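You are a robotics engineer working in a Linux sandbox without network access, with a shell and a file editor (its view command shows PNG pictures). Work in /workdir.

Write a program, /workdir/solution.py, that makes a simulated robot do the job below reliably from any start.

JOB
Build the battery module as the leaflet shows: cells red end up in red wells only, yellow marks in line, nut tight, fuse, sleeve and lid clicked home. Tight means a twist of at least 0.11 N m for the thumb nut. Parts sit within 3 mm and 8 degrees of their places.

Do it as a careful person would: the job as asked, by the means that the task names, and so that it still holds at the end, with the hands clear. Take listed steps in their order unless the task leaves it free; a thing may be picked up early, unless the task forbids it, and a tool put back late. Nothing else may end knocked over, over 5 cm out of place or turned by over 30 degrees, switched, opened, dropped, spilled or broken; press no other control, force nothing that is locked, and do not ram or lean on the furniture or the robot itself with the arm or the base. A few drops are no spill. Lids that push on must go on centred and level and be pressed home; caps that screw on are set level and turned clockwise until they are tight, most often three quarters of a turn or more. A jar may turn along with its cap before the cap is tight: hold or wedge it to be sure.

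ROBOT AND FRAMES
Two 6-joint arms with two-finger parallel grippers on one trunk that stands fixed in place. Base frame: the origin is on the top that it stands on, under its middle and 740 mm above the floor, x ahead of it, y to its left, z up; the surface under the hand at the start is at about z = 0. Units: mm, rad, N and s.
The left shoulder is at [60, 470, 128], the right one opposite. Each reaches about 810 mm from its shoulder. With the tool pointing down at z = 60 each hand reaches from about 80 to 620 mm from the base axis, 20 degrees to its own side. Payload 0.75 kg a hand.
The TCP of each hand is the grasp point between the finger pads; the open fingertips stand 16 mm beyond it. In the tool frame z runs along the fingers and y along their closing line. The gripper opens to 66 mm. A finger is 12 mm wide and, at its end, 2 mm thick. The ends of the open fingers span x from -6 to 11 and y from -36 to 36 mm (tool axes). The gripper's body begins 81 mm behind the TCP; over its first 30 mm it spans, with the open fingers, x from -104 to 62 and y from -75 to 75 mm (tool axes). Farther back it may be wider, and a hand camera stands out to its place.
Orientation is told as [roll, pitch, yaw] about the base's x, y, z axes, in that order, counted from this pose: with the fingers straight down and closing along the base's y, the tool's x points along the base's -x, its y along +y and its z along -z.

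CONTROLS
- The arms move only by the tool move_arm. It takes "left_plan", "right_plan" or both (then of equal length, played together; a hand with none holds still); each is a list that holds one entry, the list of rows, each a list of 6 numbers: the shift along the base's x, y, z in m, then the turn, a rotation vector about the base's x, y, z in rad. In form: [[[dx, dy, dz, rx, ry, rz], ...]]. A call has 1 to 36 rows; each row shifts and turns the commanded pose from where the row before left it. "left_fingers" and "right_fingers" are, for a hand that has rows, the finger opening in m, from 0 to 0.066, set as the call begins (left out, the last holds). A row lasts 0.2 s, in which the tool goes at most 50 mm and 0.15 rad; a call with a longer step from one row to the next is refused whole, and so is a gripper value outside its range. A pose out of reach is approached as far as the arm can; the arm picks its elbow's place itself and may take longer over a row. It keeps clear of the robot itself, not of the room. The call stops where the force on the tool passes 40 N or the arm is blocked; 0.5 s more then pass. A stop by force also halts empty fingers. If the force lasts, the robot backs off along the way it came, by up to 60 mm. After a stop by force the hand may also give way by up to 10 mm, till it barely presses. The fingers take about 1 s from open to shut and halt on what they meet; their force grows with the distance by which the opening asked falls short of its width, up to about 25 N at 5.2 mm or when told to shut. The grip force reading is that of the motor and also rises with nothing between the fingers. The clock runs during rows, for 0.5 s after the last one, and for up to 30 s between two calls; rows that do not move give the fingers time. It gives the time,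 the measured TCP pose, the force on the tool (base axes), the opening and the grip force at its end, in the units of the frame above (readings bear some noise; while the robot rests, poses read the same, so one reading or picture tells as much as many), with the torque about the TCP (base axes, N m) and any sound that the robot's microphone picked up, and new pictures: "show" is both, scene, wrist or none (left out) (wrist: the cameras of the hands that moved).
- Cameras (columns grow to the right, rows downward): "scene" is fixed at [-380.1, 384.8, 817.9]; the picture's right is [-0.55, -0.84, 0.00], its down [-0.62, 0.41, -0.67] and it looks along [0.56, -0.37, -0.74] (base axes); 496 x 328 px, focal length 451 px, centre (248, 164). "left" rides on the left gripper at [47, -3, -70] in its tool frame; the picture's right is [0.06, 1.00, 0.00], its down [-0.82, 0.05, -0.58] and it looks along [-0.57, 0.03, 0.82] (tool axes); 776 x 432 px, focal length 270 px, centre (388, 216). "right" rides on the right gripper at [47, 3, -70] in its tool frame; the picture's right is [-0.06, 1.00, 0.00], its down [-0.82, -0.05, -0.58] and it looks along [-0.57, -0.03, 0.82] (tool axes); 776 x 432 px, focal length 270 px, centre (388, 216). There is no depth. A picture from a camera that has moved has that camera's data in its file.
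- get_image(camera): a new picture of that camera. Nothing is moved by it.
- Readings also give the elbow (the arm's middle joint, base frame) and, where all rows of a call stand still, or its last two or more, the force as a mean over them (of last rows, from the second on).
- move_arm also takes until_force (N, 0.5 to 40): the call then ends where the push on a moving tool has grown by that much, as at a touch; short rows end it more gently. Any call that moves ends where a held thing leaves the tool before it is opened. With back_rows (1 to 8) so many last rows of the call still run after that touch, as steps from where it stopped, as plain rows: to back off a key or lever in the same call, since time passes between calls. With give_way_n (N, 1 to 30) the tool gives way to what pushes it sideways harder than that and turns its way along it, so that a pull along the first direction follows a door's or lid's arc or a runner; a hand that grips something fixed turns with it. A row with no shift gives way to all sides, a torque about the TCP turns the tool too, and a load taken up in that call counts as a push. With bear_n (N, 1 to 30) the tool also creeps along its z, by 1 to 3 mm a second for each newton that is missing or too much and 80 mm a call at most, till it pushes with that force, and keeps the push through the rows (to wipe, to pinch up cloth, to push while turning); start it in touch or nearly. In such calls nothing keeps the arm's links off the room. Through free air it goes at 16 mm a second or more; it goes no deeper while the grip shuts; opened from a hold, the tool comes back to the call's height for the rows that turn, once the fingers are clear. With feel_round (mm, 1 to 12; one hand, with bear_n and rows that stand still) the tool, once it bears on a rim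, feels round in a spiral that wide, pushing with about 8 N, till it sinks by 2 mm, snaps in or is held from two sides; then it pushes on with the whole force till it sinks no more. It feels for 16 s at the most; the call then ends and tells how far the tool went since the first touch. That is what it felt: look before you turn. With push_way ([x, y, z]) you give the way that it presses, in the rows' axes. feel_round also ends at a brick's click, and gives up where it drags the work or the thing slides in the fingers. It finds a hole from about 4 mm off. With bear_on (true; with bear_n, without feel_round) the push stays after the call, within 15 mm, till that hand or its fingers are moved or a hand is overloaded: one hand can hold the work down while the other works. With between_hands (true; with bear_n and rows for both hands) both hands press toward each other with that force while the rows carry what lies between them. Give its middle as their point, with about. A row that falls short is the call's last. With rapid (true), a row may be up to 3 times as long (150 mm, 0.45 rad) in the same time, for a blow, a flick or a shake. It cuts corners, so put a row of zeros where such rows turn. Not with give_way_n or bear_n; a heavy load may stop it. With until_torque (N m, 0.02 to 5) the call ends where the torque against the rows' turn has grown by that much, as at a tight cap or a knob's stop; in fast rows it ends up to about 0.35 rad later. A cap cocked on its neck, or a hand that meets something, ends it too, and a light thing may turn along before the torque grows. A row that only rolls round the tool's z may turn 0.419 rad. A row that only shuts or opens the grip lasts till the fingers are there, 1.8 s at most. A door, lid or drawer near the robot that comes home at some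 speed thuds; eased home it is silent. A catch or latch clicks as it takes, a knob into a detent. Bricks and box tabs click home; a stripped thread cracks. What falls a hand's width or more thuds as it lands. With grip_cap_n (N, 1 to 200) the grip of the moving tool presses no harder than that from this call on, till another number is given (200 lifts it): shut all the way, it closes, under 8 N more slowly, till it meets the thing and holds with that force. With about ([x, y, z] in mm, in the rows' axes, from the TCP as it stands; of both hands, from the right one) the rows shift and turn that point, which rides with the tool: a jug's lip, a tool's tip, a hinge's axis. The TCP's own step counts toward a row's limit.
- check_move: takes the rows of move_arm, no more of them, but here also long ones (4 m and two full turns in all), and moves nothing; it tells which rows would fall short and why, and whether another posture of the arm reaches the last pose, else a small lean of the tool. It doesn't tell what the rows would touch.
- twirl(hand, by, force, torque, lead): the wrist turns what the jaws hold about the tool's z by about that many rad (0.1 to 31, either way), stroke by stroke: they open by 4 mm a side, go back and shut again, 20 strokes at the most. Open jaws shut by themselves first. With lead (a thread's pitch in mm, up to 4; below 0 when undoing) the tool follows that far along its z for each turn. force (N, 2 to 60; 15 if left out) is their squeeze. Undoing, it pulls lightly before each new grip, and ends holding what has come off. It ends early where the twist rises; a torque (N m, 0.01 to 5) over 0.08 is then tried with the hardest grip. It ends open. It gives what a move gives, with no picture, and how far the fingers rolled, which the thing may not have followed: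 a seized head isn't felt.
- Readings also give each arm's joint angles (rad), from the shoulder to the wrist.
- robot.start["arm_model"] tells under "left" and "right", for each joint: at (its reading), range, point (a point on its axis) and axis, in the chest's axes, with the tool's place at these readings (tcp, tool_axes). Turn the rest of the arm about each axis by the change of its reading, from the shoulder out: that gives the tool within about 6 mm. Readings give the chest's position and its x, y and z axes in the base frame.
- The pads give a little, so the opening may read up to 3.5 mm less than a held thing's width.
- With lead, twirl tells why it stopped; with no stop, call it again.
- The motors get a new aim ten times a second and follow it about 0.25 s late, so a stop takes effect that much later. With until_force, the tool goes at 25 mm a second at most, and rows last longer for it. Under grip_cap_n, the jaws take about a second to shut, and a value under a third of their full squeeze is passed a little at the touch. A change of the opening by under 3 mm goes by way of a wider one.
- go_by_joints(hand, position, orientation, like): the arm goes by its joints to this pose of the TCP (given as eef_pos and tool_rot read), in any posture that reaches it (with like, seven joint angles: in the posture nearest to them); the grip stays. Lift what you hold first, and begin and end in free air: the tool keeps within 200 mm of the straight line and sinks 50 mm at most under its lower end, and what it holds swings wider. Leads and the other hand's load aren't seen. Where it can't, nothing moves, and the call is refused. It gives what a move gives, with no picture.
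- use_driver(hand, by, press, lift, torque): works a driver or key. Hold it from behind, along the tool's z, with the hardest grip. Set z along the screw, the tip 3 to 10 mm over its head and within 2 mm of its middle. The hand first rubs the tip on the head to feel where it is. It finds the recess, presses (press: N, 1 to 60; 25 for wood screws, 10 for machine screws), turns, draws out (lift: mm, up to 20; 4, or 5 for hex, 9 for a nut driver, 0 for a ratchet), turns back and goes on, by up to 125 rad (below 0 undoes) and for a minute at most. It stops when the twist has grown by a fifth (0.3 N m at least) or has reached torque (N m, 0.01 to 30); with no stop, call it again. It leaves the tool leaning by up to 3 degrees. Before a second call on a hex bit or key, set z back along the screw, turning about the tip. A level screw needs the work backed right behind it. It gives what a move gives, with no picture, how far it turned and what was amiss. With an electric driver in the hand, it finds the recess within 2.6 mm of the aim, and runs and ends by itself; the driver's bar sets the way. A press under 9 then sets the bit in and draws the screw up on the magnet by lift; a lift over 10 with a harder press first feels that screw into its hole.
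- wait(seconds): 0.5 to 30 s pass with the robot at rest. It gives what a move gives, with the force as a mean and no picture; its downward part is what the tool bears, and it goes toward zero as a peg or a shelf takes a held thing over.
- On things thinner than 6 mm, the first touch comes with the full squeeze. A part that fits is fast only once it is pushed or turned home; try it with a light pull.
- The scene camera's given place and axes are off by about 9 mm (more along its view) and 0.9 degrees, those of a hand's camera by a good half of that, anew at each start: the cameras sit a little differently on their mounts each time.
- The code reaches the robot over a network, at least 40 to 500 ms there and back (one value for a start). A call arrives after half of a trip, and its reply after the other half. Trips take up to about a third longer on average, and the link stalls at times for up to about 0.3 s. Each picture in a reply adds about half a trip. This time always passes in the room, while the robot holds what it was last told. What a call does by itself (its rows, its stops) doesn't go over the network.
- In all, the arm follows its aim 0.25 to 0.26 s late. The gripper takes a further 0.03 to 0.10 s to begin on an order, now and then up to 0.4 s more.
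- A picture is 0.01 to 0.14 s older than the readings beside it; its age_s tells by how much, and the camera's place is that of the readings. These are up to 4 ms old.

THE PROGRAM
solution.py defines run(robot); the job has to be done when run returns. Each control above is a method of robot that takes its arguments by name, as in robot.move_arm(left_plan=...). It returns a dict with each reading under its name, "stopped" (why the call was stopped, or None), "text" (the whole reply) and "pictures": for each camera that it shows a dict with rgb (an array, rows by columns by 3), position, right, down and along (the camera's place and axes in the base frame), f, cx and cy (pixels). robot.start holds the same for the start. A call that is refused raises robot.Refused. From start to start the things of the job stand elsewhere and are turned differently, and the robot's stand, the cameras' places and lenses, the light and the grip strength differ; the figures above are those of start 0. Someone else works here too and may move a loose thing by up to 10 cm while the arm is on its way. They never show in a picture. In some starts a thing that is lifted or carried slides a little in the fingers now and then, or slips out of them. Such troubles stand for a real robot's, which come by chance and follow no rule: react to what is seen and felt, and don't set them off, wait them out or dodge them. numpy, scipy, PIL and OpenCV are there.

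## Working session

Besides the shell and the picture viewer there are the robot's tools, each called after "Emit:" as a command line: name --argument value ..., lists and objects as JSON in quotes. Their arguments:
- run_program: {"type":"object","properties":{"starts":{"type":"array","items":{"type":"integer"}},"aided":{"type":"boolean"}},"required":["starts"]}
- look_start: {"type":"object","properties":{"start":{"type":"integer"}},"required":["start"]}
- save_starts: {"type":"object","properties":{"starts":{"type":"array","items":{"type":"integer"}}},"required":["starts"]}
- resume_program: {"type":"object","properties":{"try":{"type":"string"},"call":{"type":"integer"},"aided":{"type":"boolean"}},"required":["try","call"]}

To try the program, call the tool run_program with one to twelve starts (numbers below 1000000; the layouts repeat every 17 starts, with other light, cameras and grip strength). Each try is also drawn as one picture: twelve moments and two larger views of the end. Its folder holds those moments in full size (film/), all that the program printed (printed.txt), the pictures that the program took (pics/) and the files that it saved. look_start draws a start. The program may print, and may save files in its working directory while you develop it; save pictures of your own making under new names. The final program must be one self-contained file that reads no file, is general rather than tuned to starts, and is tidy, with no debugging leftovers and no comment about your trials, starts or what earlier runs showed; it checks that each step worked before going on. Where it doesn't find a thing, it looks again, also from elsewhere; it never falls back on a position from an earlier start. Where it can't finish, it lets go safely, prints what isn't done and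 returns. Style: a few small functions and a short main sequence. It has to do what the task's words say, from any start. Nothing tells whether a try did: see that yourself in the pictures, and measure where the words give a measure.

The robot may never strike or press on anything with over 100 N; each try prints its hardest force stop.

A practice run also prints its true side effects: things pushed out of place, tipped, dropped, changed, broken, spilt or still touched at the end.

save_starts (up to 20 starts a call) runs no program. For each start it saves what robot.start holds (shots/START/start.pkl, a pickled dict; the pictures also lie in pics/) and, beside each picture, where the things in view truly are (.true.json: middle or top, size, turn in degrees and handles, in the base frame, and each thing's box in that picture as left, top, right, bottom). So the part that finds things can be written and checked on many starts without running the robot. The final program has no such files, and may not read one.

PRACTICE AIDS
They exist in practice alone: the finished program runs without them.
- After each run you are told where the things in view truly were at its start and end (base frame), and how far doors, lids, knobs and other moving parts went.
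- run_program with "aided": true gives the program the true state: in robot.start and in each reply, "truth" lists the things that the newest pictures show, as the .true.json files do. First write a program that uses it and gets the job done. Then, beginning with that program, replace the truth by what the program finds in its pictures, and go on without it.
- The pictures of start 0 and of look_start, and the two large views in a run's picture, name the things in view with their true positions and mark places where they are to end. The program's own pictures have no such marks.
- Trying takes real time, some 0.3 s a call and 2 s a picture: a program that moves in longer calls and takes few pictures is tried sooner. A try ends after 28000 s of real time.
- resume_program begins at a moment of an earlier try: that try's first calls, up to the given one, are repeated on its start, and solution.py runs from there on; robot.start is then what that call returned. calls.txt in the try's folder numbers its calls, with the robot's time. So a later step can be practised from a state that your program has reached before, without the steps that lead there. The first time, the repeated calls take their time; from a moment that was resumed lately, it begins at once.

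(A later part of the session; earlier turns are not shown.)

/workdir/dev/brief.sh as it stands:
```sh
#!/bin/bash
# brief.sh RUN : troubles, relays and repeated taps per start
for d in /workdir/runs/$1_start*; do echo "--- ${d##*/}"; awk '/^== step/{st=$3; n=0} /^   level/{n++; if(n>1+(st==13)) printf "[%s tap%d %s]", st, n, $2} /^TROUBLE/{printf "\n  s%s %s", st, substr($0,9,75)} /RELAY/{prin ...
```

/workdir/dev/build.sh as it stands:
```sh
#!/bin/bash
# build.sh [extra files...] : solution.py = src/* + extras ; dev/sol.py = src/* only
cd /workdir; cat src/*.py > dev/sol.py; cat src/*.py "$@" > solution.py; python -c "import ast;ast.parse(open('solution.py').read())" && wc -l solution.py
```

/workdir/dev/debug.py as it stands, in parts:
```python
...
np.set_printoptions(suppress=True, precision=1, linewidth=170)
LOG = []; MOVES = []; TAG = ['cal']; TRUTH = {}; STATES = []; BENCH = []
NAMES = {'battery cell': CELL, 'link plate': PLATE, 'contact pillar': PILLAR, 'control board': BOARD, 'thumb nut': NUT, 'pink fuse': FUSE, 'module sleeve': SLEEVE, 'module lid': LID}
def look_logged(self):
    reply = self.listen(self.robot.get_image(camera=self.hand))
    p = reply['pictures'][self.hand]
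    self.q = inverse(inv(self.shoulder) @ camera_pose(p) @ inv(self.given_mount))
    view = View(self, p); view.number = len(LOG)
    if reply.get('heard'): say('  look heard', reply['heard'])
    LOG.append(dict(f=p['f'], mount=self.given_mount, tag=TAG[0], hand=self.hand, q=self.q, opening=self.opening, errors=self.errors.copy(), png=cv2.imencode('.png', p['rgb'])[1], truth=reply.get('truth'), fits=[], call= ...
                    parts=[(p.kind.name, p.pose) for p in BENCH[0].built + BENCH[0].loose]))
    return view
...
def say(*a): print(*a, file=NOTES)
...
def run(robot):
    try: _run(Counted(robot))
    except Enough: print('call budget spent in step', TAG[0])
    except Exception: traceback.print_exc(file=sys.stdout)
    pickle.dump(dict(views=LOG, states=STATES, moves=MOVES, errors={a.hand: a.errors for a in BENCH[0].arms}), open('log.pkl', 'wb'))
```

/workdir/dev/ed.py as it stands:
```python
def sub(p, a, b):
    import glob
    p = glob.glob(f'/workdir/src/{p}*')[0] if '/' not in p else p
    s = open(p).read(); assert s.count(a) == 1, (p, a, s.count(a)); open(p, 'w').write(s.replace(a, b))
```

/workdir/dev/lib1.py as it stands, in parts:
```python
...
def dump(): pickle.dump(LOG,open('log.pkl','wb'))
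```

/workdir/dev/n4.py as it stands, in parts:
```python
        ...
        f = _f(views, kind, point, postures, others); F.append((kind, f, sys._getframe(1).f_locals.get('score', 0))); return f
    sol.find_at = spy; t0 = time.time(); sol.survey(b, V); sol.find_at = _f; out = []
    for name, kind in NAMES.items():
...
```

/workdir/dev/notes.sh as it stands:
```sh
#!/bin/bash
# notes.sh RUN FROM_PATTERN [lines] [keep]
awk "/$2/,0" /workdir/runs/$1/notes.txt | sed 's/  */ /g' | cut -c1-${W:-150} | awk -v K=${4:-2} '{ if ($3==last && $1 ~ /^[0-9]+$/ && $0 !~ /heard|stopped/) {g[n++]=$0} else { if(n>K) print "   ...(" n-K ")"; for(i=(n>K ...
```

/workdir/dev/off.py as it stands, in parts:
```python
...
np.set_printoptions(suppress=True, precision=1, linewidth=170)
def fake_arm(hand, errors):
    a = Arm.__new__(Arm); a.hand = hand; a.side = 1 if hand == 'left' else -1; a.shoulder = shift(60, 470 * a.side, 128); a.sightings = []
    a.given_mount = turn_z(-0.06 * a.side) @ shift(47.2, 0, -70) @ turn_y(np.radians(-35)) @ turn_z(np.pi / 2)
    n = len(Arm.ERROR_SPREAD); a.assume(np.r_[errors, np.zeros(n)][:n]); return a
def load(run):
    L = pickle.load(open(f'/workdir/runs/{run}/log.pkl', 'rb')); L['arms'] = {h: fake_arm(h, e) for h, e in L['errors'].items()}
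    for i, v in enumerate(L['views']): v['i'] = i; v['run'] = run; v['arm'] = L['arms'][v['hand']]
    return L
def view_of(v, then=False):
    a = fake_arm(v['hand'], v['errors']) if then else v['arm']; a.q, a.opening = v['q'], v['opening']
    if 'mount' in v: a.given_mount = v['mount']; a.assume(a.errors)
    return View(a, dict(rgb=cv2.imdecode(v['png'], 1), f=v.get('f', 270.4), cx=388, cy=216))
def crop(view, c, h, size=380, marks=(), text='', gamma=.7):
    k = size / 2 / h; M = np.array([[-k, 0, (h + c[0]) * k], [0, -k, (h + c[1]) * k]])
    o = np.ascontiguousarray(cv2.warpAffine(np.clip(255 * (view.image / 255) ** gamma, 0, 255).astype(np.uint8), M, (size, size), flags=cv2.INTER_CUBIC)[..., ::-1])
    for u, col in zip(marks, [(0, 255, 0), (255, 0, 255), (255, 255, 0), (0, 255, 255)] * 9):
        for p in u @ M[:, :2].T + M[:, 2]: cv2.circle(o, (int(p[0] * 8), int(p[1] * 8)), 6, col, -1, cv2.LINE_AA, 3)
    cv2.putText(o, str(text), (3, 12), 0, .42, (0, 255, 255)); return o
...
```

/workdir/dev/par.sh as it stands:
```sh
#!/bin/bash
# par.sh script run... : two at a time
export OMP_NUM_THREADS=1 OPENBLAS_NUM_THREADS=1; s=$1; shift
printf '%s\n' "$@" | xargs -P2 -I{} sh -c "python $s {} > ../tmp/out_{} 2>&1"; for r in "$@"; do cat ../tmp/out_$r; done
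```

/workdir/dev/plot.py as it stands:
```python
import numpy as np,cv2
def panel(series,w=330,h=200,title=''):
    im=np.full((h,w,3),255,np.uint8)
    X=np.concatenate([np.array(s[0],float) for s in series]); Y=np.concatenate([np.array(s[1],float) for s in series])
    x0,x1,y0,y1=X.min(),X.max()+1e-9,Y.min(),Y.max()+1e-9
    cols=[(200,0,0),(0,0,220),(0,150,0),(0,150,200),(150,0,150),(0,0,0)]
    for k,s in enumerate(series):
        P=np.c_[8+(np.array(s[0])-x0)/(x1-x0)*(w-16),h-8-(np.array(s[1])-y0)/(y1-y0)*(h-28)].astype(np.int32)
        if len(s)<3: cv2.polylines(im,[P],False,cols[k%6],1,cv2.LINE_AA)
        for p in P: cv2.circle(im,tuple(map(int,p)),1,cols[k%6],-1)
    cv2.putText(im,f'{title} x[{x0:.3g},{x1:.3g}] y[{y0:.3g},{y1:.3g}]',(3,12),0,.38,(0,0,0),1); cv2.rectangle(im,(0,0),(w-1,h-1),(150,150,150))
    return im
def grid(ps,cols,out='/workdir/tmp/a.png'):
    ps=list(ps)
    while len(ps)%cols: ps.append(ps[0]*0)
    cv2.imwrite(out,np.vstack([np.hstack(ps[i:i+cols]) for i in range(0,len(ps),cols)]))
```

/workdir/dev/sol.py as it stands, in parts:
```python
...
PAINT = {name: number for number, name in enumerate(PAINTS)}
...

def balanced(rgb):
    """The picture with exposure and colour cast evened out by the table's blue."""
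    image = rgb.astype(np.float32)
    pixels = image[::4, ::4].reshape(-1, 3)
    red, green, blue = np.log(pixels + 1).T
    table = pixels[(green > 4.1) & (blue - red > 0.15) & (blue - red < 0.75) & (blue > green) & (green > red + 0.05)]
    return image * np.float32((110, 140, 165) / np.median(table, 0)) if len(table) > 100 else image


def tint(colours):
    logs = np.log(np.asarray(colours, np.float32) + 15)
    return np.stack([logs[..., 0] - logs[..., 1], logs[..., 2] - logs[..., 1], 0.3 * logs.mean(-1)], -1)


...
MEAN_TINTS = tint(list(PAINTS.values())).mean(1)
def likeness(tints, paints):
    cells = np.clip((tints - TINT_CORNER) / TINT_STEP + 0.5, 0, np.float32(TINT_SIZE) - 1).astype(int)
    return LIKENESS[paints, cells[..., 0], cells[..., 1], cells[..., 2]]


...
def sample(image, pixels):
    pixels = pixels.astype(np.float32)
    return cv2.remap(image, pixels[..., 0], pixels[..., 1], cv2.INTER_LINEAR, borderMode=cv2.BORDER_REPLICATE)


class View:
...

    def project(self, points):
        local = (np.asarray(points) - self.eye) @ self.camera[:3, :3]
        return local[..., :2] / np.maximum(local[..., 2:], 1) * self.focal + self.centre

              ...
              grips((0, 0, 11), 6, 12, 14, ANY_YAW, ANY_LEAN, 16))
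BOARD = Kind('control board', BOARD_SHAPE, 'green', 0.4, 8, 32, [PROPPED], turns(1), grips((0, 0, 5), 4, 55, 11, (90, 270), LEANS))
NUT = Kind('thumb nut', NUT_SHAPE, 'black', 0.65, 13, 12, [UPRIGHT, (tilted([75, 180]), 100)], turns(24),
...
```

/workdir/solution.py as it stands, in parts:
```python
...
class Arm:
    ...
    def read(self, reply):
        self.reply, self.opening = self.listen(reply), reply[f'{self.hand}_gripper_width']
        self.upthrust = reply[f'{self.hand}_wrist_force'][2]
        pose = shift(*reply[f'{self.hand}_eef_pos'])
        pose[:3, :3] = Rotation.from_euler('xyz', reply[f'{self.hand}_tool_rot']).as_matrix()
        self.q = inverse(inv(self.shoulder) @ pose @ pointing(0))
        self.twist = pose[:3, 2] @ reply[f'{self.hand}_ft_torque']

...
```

```bash
cd /workdir/dev; ls -la --time-style=full-iso ../runs | grep 026; free -m; df -h /workdir /tmp | tail -2; for d in ../runs/026*; do echo $d $(ls $d) ; cat $d/printed.txt | head -3; done; ./brief.sh 026 16
```

```text
drwxr-xr-x 83 agent agent 4096 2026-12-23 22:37:23.174833688 +0000 .
drwxr-xr-x 10 agent agent 4096 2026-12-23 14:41:58.149470012 +0000 ..
drwxr-xr-x  3 agent agent 4096 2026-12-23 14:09:11.561375997 +0000 002_start1
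drwxr-xr-x  4 agent agent 4096 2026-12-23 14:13:26.725388196 +0000 003_start13
drwxr-xr-x  4 agent agent 4096 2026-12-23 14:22:00.029412735 +0000 004_start11
drwxr-xr-x  4 agent agent 4096 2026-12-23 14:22:24.929413925 +0000 004_start6
drwxr-xr-x  4 agent agent 4096 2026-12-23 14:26:23.209425316 +0000 005_start0
drwxr-xr-x  4 agent agent 4096 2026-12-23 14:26:09.745424673 +0000 005_start13
drwxr-xr-x  4 agent agent 4096 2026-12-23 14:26:23.581425334 +0000 005_start9
drwxr-xr-x  4 agent agent 4096 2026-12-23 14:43:36.429474711 +0000 006_start12
drwxr-xr-x  4 agent agent 4096 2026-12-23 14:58:00.665516027 +0000 007_start13
drwxr-xr-x  4 agent agent 4096 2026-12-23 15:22:01.393584902 +0000 008_start13
drwxr-xr-x  4 agent agent 4096 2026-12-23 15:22:34.661586493 +0000 008_start8
drwxr-xr-x  4 agent agent 4096 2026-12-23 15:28:37.257603827 +0000 009_start0
drwxr-xr-x  4 agent agent 4096 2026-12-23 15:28:56.781604761 +0000 009_start12
drwxr-xr-x  4 agent agent 4096 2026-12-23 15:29:02.805605049 +0000 009_start7
drwxr-xr-x  4 agent agent 4096 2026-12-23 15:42:02.001642299 +0000 010_start13
drwxr-xr-x  4 agent agent 4096 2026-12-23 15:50:32.553666707 +0000 011_start0
drwxr-xr-x  4 agent agent 4096 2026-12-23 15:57:35.485686925 +0000 012_start0
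drwxr-xr-x  4 agent agent 4096 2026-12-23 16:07:27.441715225 +0000 013_start0
drwxr-xr-x  4 agent agent 4096 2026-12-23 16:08:49.317719139 +0000 014_start0
drwxr-xr-x  4 agent agent 4096 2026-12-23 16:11:58.265728172 +0000 015_start0
drwxr-xr-x  4 agent agent 4096 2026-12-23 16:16:49.361742088 +0000 016_start0
drwxr-xr-x  4 agent agent 4096 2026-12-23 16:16:33.705741340 +0000 016_start13
drwxr-xr-x  4 agent agent 4096 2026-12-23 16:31:08.485783160 +0000 017_start0
drwxr-xr-x  4 agent agent 4096 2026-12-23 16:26:14.513769106 +0000 017_start13
drwxr-xr-x  4 agent agent 4096 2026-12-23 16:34:37.129793134 +0000 017_start7
drwxr-xr-x  4 agent agent 4096 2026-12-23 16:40:33.229810158 +0000 018_start1
drwxr-xr-x  4 agent agent 4096 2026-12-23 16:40:51.209811017 +0000 018_start14
drwxr-xr-x  4 agent agent 4096 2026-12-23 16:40:29.441809977 +0000 018_start16
drwxr-xr-x  4 agent agent 4096 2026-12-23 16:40:30.445810025 +0000 018_start2
drwxr-xr-x  4 agent agent 4096 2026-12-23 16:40:35.677810275 +0000 018_start5
drwxr-xr-x  4 agent agent 4096 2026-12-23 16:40:34.621810224 +0000 018_start9
drwxr-xr-x  4 agent agent 4096 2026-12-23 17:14:52.113908585 +0000 019_start0
drwxr-xr-x  4 agent agent 4096 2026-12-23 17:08:56.481891584 +0000 019_start13
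drwxr-xr-x  4 agent agent 4096 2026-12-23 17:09:51.681894223 +0000 019_start6
drwxr-xr-x  4 agent agent 4096 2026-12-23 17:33:42.497962625 +0000 020_start0
drwxr-xr-x  4 agent agent 4096 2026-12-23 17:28:12.637946855 +0000 020_start13
drwxr-xr-x  4 agent agent 4096 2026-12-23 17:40:57.585983425 +0000 020_start6
drwxr-xr-x  4 agent agent 4096 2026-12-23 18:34:56.422138261 +0000 021_start0
drwxr-xr-x  4 agent agent 4096 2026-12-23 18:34:02.646135691 +0000 021_start10
drwxr-xr-x  4 agent agent 4096 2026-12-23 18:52:31.306188692 +0000 021_start12
drwxr-xr-x  4 agent agent 4096 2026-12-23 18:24:14.390107568 +0000 021_start3
drwxr-xr-x  4 agent agent 4096 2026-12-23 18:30:19.154125006 +0000 021_start5
drwxr-xr-x  4 agent agent 4096 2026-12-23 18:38:13.122147665 +0000 021_start7
drwxr-xr-x  4 agent agent 4096 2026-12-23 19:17:51.954261388 +0000 022_start5
drwxr-xr-x  4 agent agent 4096 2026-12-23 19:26:35.034286395 +0000 023_start5
drwxr-xr-x  4 agent agent 4096 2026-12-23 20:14:54.438425004 +0000 024_start0
drwxr-xr-x  4 agent agent 4096 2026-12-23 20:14:25.482423620 +0000 024_start18
drwxr-xr-x  4 agent agent 4096 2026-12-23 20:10:13.602411579 +0000 024_start19
drwxr-xr-x  4 agent agent 4096 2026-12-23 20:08:47.342407455 +0000 024_start20
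drwxr-xr-x  4 agent agent 4096 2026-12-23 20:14:59.222425233 +0000 024_start21
drwxr-xr-x  4 agent agent 4096 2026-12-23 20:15:46.742427505 +0000 024_start23
drwxr-xr-x  4 agent agent 4096 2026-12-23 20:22:15.498446090 +0000 024_start25
drwxr-xr-x  4 agent agent 4096 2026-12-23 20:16:00.742428174 +0000 024_start26
drwxr-xr-x  4 agent agent 4096 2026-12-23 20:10:38.994412792 +0000 024_start28
drwxr-xr-x  4 agent agent 4096 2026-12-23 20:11:43.566415879 +0000 024_start30
drwxr-xr-x  4 agent agent 4096 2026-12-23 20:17:51.530433470 +0000 024_start31
drwxr-xr-x  4 agent agent 4096 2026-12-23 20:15:39.026427136 +0000 024_start33
drwxr-xr-x  4 agent agent 4096 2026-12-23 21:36:01.366657674 +0000 025_start18
drwxr-xr-x  4 agent agent 4096 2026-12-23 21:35:05.170654987 +0000 025_start19
drwxr-xr-x  4 agent agent 4096 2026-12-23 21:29:59.414640370 +0000 025_start20
drwxr-xr-x  4 agent agent 4096 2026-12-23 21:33:25.030650200 +0000 025_start22
drwxr-xr-x  4 agent agent 4096 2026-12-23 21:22:27.274618755 +0000 025_start23
drwxr-xr-x  4 agent agent 4096 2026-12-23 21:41:14.730672655 +0000 025_start24
drwxr-xr-x  4 agent agent 4096 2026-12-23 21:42:20.654675806 +0000 025_start27
drwxr-xr-x  4 agent agent 4096 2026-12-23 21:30:39.282642276 +0000 025_start28
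drwxr-xr-x  4 agent agent 4096 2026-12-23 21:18:59.430608819 +0000 025_start29
drwxr-xr-x  4 agent agent 4096 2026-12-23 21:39:59.210669044 +0000 025_start30
drwxr-xr-x  4 agent agent 4096 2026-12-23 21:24:38.882625047 +0000 025_start31
drwxr-xr-x  4 agent agent 4096 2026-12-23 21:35:11.774655303 +0000 025_start32
drwxr-xr-x  4 agent agent 4096 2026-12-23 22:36:48.554832032 +0000 026_start23
drwxr-xr-x  4 agent agent 4096 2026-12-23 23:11:38.298931935 +0000 026_start27
drwxr-xr-x  4 agent agent 4096 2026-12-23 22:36:22.310830778 +0000 026_start29
drwxr-xr-x  4 agent agent 4096 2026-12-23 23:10:58.298930023 +0000 026_start30
drwxr-xr-x  4 agent agent 4096 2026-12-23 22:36:23.634830841 +0000 026_start31
drwxr-xr-x  4 agent agent 4096 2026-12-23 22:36:51.046832152 +0000 026_start32
drwxr-xr-x  4 agent agent 4096 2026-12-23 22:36:50.486832125 +0000 026_start35
drwxr-xr-x  4 agent agent 4096 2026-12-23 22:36:25.290830920 +0000 026_start36
drwxr-xr-x  4 agent agent 4096 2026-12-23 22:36:54.234832304 +0000 026_start38
drwxr-xr-x  4 agent agent 4096 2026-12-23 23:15:06.450941886 +0000 026_start42
drwxr-xr-x  4 agent agent 4096 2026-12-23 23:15:13.734942235 +0000 026_start43
drwxr-xr-x  4 agent agent 4096 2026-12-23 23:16:38.110946268 +0000 026_start50
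               total        used        free      shared  buff/cache   available
Mem:            3984         376        3284          13         560        3608
Swap:              0           0           0
/dev/vda        252G  8.4G   73G  11% /
/dev/vda        252G  8.4G   73G  11% /
../runs/026_start23 notes.txt pics printed.txt solution.py
../runs/026_start27 calls.txt film film.png log.pkl notes.txt pics printed.txt solution.py
../runs/026_start29 notes.txt pics printed.txt solution.py
../runs/026_start30 calls.txt film film.png log.pkl notes.txt pics printed.txt solution.py
../runs/026_start31 notes.txt pics printed.txt solution.py
../runs/026_start32 notes.txt pics printed.txt solution.py
../runs/026_start35 notes.txt pics printed.txt solution.py
../runs/026_start36 notes.txt pics printed.txt solution.py
../runs/026_start38 notes.txt pics printed.txt solution.py
../runs/026_start42 calls.txt film film.png log.pkl notes.txt pics printed.txt solution.py
../runs/026_start43 calls.txt film film.png log.pkl notes.txt pics printed.txt solution.py
call budget spent in step 10
../runs/026_start50 calls.txt film film.png log.pkl notes.txt pics printed.txt solution.py
--- 026_start23

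--- 026_start27

  s11 561 stopped in row 30 (right hand): the torque grew by the amount asked; th
  s12 RELAY 571 5.2 fuse
--- 026_start29

--- 026_start30
[9 tap2 0.5]
  s11 563 stopped in row 30 (right hand): the torque grew by the amount asked; th[13 tap3 0.3]
--- 026_start31

--- 026_start32

--- 026_start35

--- 026_start36

--- 026_start38

--- 026_start42

  s11 556 stopped in row 30 (right hand): the torque grew by the amount asked; th
--- 026_start43
[3 tap2 0.3]
  s8 383 stopped in row 9 (right hand): the held thing left the tool; the comman
  s10 515 stopped in row 20 (right hand): the held thing left the tool; the comma
  s10 563 no control board can be taken
  s10 610 no control board can be taken
  s10 657 no control board can be taken
  s10 704 no control board can be taken
  s10 751 no control board can be taken
  s10 798 no control board can be taken
  s10 845 no control board can be taken
  s10 892 no control board can be taken
--- 026_start50

  s9 RELAY 378 9.4 pillar
  s11 RELAY 487 3.8 thumb
  s11 612 stopped in row 34 (left hand): the torque grew by the amount asked; the
  s11 620 stopped in row 4 (left hand): the torque grew by the amount asked; the 
  s13 RELAY 669 4.2 sleeve
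```

```bash
cd /workdir/runs && for s in 23 29 31 32 35 36 38 27 30 42 43 50; do d=026_start$s; echo $s $(stat -c %y $d/solution.py $d/printed.txt $d/notes.txt $(ls $d/pics/*.png | sed -n '4p;31p') | cut -c12-19) $(grep -m1 -o "SURVEY v[0-9.]* [0-9]* s" $d/notes.txt); done; grep -h -o "SURVEY v[0-9.]* [0-9]* s" 02[456]*/notes.txt | awk '{print $3}' | sort -n | tail -22 | tr '\n' ' '; grep -h "^PLAN" 02[456]*/notes.txt | awk '{print $4+0}' | sort -n | tail -5 | tr '\n' ' '; cd ../dev;  python - <<'E'
import sys,resource
sys.argv=['n4','026_start27']
exec(open('n4.py').read())
print('peak', resource.getrusage(0).ru_maxrss//1024)
E
```

```text
23 22:36:45 22:36:46 22:38:49 00:00:00 00:00:00
29 22:36:19 22:36:19 22:38:00 00:00:00 00:00:00
31 22:36:20 22:36:21 22:38:10 00:00:00 00:00:00
32 22:36:48 22:36:48 22:38:43 00:00:00 00:00:00
35 22:36:47 22:36:48 22:38:50 00:00:00 00:00:00
36 22:36:22 22:36:23 22:38:02 00:00:00 00:00:00
38 22:36:51 22:36:51 22:38:55 00:00:00 00:00:00
27 22:37:20 22:37:20 23:10:57 00:00:00 00:00:00 SURVEY v8..29 49 s
30 22:36:18 22:36:18 23:10:32 00:00:00 00:00:00 SURVEY v8..29 640 s
42 22:37:23 22:37:23 23:14:20 00:00:00 00:00:00 SURVEY v8..31 69 s
43 22:37:18 23:14:33 23:14:32 00:00:00 00:00:00 SURVEY v8..28 94 s
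50 22:37:19 22:37:19 23:15:57 00:00:00 00:00:00 SURVEY v8..30 39 s
32 32 34 35 37 39 45 46 49 49 51 54 55 60 60 69 83 93 94 98 106 640 15 16 16 18 22 026_start27 22s cel .65+.33 (.39+.31) pla .79+.74 pil .87+.63 boa .47+.61 nut .88+.63 fus .91+.64 sle - lid .95+.71
peak 510
```

```bash
cd /workdir/dev && ls ../runs/026_start43/pics | head -12 | tr '\n' ' '; grep -c . /dev/null; for f in ../runs/02[1-6]*/notes.txt; do awk -v F=$(echo $f | cut -d/ -f3) '/^== step/{st=$3} /^TROUBLE.*(left the tool|slipped)/{print F, "s" st, $2, prev} /^  [0-9]/{prev=$3" "$4" "$5" "$6" "$7}' $f; done; python - <<'E'
from n1 import *
L=load('026_start43'); P=[]
for v in L['views']:
    if 515<v['call']<565:
        for t in v['truth'] or []:
            if t['name']=='control board':
                view=view_of(v); c=np.array(t['centre'],float); P.append((norm(view.eye-c),crop(view,view.project(c),60,300,text=v['i']))); tt=t
print(tt)
grid([p for _,p in sorted(P,key=lambda p:p[0])[:10]],5)
E
```

```text
000_left.json 000_left.png 000_right.json 000_right.png 000_scene.json 000_scene.png 003_right.json 003_right.png 006_right.json 006_right.png 008_right.json 008_right.png 0
021_start10 s3 190 lift [119.9 328. 95.5 0.6
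021_start10 s3 233 lift [123. 334.5 94.3 -1.3
024_start28 s11 574 travel [209.9 56.3 58.1 -1.4
024_start28 s11 634 travel [202.2 -25.9 182.2 7.9
024_start30 s11 478 roll [229.5 -2.7 142.9 -0.8
025_start18 s0 71 lift [301.4 214.6 103.1 0.9
025_start22 s3 165 travel [236.7 50.3 230.6 -0.5
026_start43 s8 383 travel [ 378.6 -225. 166.8
026_start43 s10 515 travel [183.8 -49.1 179.9 0.9
{'name': 'control board', 'centre': [177.0, 93.0, 5.0], 'size': [74.0, 55.0, 15.0], 'yaw': -12.0, 'tilt': 173, 'foot_top_z': [-7.0, 17.0]}
```

View /workdir/tmp/a.png

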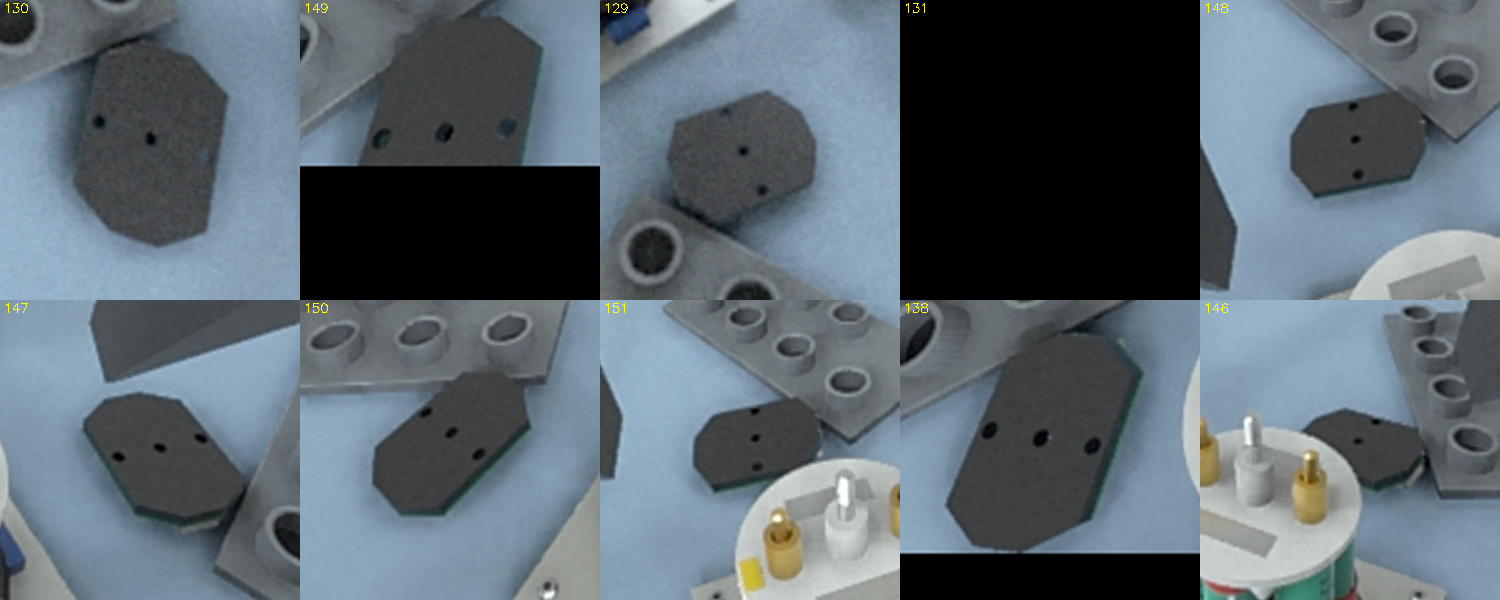

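```bash
cd /workdir/dev && W=150 ./notes.sh 026_start43 "== step 10" 17 3; grep -n "image" ../src/*.py off.py | cut -c1-170; head -8 ../runs/026_start43/calls.txt; python - <<'E'
from n1 import *
L=load('026_start43'); print([v['call'] for v in L['views'][:6]], [v['call'] for v in L['views'][-3:]], sorted(os.listdir('../runs/026_start43/pics'))[-3:], len(os.listdir('../runs/026_start43/pics')), len(L['views']))
E
```

```text
== step 10 control board 503
PLAN 503 2.4 0s right control board build [ 380. -386. 29. 24. -4. 135.] [188. -52. 132. -0. -0. 89.]
 504 r travel [ 378.8 -387.4 78.4 23.9 -4.4 135.5] F [1.8 0.8 3.8] w 65.5 
 v126 fit BOARD 0.89 n365 [ 375.6 -389.1 11.3 4.4 24.1 46.8] d [ 2.3 -0.5 -1.7 2.1 3.4 -3.7]
 506 r take_hold [ 379.9 -386.6 51.6 24.1 -4.5 135.5] F [ 1.4 -0.4 3.3] w 65.5 
 v127 fit BOARD 0.89 n344 [ 375.5 -389. 11. 4.3 24. 46.8] d [ 0.1 0.1 -0.3 -2.1 -3.1 -0.8]
 508 r glide [ 381.2 -384.1 42.5 25. -4.7 135.3] F [-8.9 -3.9 1.1] w 65.5 
 509 r glide [ 382.7 -384.4 37.5 24.2 -4.2 135.7] F [1.8 0.7 3.6] w 65.5 
 510 r glide [ 382.1 -384.5 28.4 24.1 -4.2 135.9] F [1.9 1.2 2.7] w 65.5 
 511 r glide [ 381.9 -384.6 28.2 24.1 -4.2 135.9] F [1.4 1.2 4.5] w 65.5 
 512 r grip [ 381.1 -384.9 27.6 24.3 -4.5 135.8] F [2.4 2.4 4.4] w 54.3 
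 513 r lift [ 379.5 -384.4 51.2 26. -5.1 134.8] F [-0.9 -1. -6.9] w 54.3 
 v128 fit BOARD 0.91 n311 [ 372.2 -390.2 35.2 5.5 25.2 46.8] d [ 0.6 -0.4 -0.2 4.7 -10.2 11. ]
 515 r travel [183.8 -49.1 179.9 0.9 -0.6 90.2] F [-0.1 0.5 0.3] w 0.6 {'stopped': 'stopped in row 20 (right hand): the held thing left the tool; the 
TROUBLE 515 stopped in row 20 (right hand): the held thing left the tool; the commanded pose is now the measured one
 516 r grip [183.8 -49.1 179.9 0.9 -0.6 90.2] F [-0.7 1.4 0. ] w 0.0 
 517 r travel [ 300.2 -451.8 250.7 -0.3 -16.9 0.5] F [4.5 2.3 5.1] w 0.0 
../src/30_vision.py:9:    image = rgb.astype(np.float32)
../src/30_vision.py:10:    pixels = image[::4, ::4].reshape(-1, 3)
../src/30_vision.py:13:    return image * np.float32((110, 140, 165) / np.median(table, 0)) if len(table) > 100 else image
../src/30_vision.py:51:def sample(image, pixels):
../src/30_vision.py:53:    return cv2.remap(image, pixels[..., 0], pixels[..., 1], cv2.INTER_LINEAR, borderMode=cv2.BORDER_REPLICATE)
../src/30_vision.py:61:        self.image, self.shown = balanced(picture['rgb']), {}
../src/30_vision.py:100:        colours = sum(sample(self.image, line + k * (normals[:, ::-1] * [1, -1])[:, None]) for k in (-1, 0, 1)) / 3
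../src/30_vision.py:136:        sides = tint([sample(self.image, side) for side in spots])
../src/30_vision.py:144:        tints = tint(sample(self.image, pixels[None])[0])
../src/30_vision.py:150:        rows, columns = self.image.shape[:2]
../src/30_vision.py:159:            self.shown[paint] = np.float16(likeness(tint(cv2.blur(self.image, (3, 3))), PAINT[paint]) ** 2 * self.steepness)
../src/40_arm.py:156:        picture = self.listen(self.robot.get_image(camera=self.hand))['pictures'][self.hand]
../src/60_finding.py:13:def overhead(view, image, height):
../src/60_finding.py:14:    """An image of the view as it lies on the map, if all that it shows is at that height."""
../src/60_finding.py:17:    return cv2.warpPerspective(image, lens @ inv(view.camera)[:3] @ plane, MAP_SIZE[::-1].tolist(),
../src/60_finding.py:125:        light = np.log(sample(view.image, pixels)[..., 0] + 20)
../src/60_finding.py:134:    hues = [tint(cv2.blur(view.image, (3, 3))) - MEAN_TINTS[0] for view in views]
off.py:21:    o = np.ascontiguousarray(cv2.warpAffine(np.clip(255 * (view.image / 255) ** gamma, 0, 255).astype(np.uint8), M, (size, size), flags=cv2.INTER_CUBIC)[..., ::
1 5.0 s move_arm
2 5.2 s get_image
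3 10.2 s move_arm
4 10.3 s get_image
5 12.3 s move_arm
6 12.6 s get_image
7 17.4 s move_arm
8 17.5 s get_image
[2, 4, 6, 8, 10, 12] [899, 901, 903] ['965_left.png', '967_left.json', '967_left.png'] 642 318
```

```bash
cd /workdir/dev && python - <<'E'
from ed import sub
sub('30', '''def balanced(rgb):
    """The picture with exposure and colour cast evened out by the table's blue."""
    image = rgb.astype(np.float32)
    pixels = image[::4, ::4].reshape(-1, 3)
''', '''def balance(rgb):
    """The gains that even out the picture's exposure and colour cast by the table's blue."""
    pixels = np.float32(rgb[::4, ::4]).reshape(-1, 3)
''')
sub('30', "    return image * np.float32((110, 140, 165) / np.median(table, 0)) if len(table) > 100 else image", "    return np.float32((110, 140, 165) / np.median(table, 0) if len(table) > 100 else 1)")
sub('30', "        self.image, self.shown = balanced(picture['rgb']), {}\n", "        self.rgb, self.gains, self.shown = np.uint8(picture['rgb']), balance(picture['rgb']), {}\n")
sub('30', "sum(sample(self.image, line + k", "sum(self.colours(line + k")
sub('30', "tint([sample(self.image, side)", "tint([self.colours(side)")
sub('30', "tint(sample(self.image, pixels[None])[0])", "tint(self.colours(pixels[None])[0])")
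sub('30', "self.image.shape", "self.rgb.shape")
sub('30', "            self.shown[paint] = np.float16(likeness(tint(cv2.blur(self.image, (3, 3))), PAINT[paint]) ** 2 * self.steepness)\n        return np.float32(self.shown[paint])",
          "            self.shown = {paint: np.uint8(255 * likeness(self.tints(), PAINT[paint]) ** 2)}\n        return self.shown[paint] * self.steepness / 255")
sub('30', "    def project(self, points):", """    def colours(self, pixels):
        return sample(self.rgb, pixels) * self.gains

    def tints(self):
        return tint(cv2.blur(self.rgb, (3, 3)) * self.gains)

    def project(self, points):""")
sub('60', "sample(view.image, pixels)[..., 0]", "view.colours(pixels)[..., 0]")
sub('60', """    hues = [tint(cv2.blur(view.image, (3, 3))) - MEAN_TINTS[0] for view in views]
    tables = [cv2.erode(np.uint8((norm(hue * [1, 1, 0.4], axis=2) < 0.1) & (view.steepness > 0)), None)
              for view, hue in zip(views, hues)]
""", """    tables = [cv2.erode(np.uint8((norm((view.tints() - MEAN_TINTS[0]) * [1, 1, 0.4], axis=2) < 0.1) & (view.steepness > 0)), None)
              for view in views]
""")
sub('/workdir/dev/off.py', "def fake_arm(", "View.image = property(lambda v: v.rgb * v.gains)\ndef fake_arm(")
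D='/workdir/dev/debug.py'
sub(D, "png=cv2.imencode('.png', p['rgb'])[1], ", "")
sub(D, "LOG = [];", "cv2.setNumThreads(1); LOG = [];")
sub(D, "    pickle.dump(", "    import resource; say('peak MB', resource.getrusage(0).ru_maxrss // 1024, 'cpu', round(time.process_time()))\n    pickle.dump(")
sub('/workdir/dev/off.py', "    return L\ndef view_of", """    names = sorted((n for n in os.listdir(f'/workdir/runs/{run}/pics') if n.endswith('.png') and not n.startswith('000')), key=lambda n: int(n.split('_')[0]))
    if 'png' not in L['views'][0]:
        assert len(names) == len(L['views']), (len(names), len(L['views']))
        for v, n in zip(L['views'], names): v['file'] = f'/workdir/runs/{run}/pics/{n}'
    return L
def view_of""")
sub('/workdir/dev/off.py', "rgb=cv2.imdecode(v['png'], 1), f=", "rgb=cv2.imdecode(v['png'], 1) if 'png' in v else cv2.imread(v['file'])[..., ::-1].copy(), f=")
E
python - <<'E'
import sys,resource
sys.argv=['n4','026_start27','026_start43','026_start50','026_start42','026_start30']
exec(open('n4.py').read())
print('peak', resource.getrusage(0).ru_maxrss//1024)
v=L['views'][5]; names = sorted((n for n in os.listdir(f'/workdir/runs/{run}/pics') if n.endswith('.png') and not n.startswith('000')), key=lambda n: int(n.split('_')[0]))
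print((cv2.imread(f'/workdir/runs/{run}/pics/{names[5]}')[...,::-1]==cv2.imdecode(v['png'],1)).all())
E
```

```text
026_start27 48s cel .63+.33 (.38+.31) pla .78+.74 pil .87+.63 boa .47+.61 nut .97+.63 fus .92+.64 sle - (.52+.20) lid .95+.70
026_start43 44s cel .63+.42 (.44+.26) pla .65+.68 (.32+.35) pil .82+.62 boa .66+.47 nut .95+.66 fus .95+.59 sle - (.45+.35) lid .98+.58
026_start50 11s cel .71+.44 pla .91+.66 pil .86+.56 boa .72+.45 nut .95+.55 fus .95+.57 sle - lid .99+.66
026_start42 29s cel .71+.47 pla .78+.76 pil .86+.62 boa .33+.55 nut .93+.56 fus .94+.55 sle - lid - (.41+.29) MISSING1
026_start30 24s cel .72+.48 pla .83+.74 pil .93+.59 boa .59+.60 nut .85+.53 (.64+.45) fus .96+.56 sle - lid .98+.66
peak 432
True
```

```bash
cd /workdir/dev && python - <<'E'
from ed import sub
sub('50', "BOARD_SHAPE, 'green', 0.4,", "BOARD_SHAPE, 'green', 0.3,")
sub('/workdir/dev/n4.py', "sol.find_at = spy; t0", "sol.turn_to_label = lambda *a: 0; sol.find_at = spy; t0")
E
./build.sh dev/debug.py; ./par.sh n4.py 025_start{18,19,20,22,23,24,28,29,31,32} 026_start{27,43,50,42} | grep -o "sle [^l]*\|FALSE.*" | tr '\n' ';'
```

```text
1680 solution.py
sle .78+.37 ;sle .87+.39 ;sle .81+.31 ;sle .92+.32 (.22+.36) ;sle .97+.32 ;sle .89+.35 ;sle .96+.33 ;sle .92+.35 ;sle .79+.34 ;sle .73+.33 (.52+.20) ;sle .95+.33 (.45+.35) ;sle .96+.31 ;sle .90+.31 ;
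```

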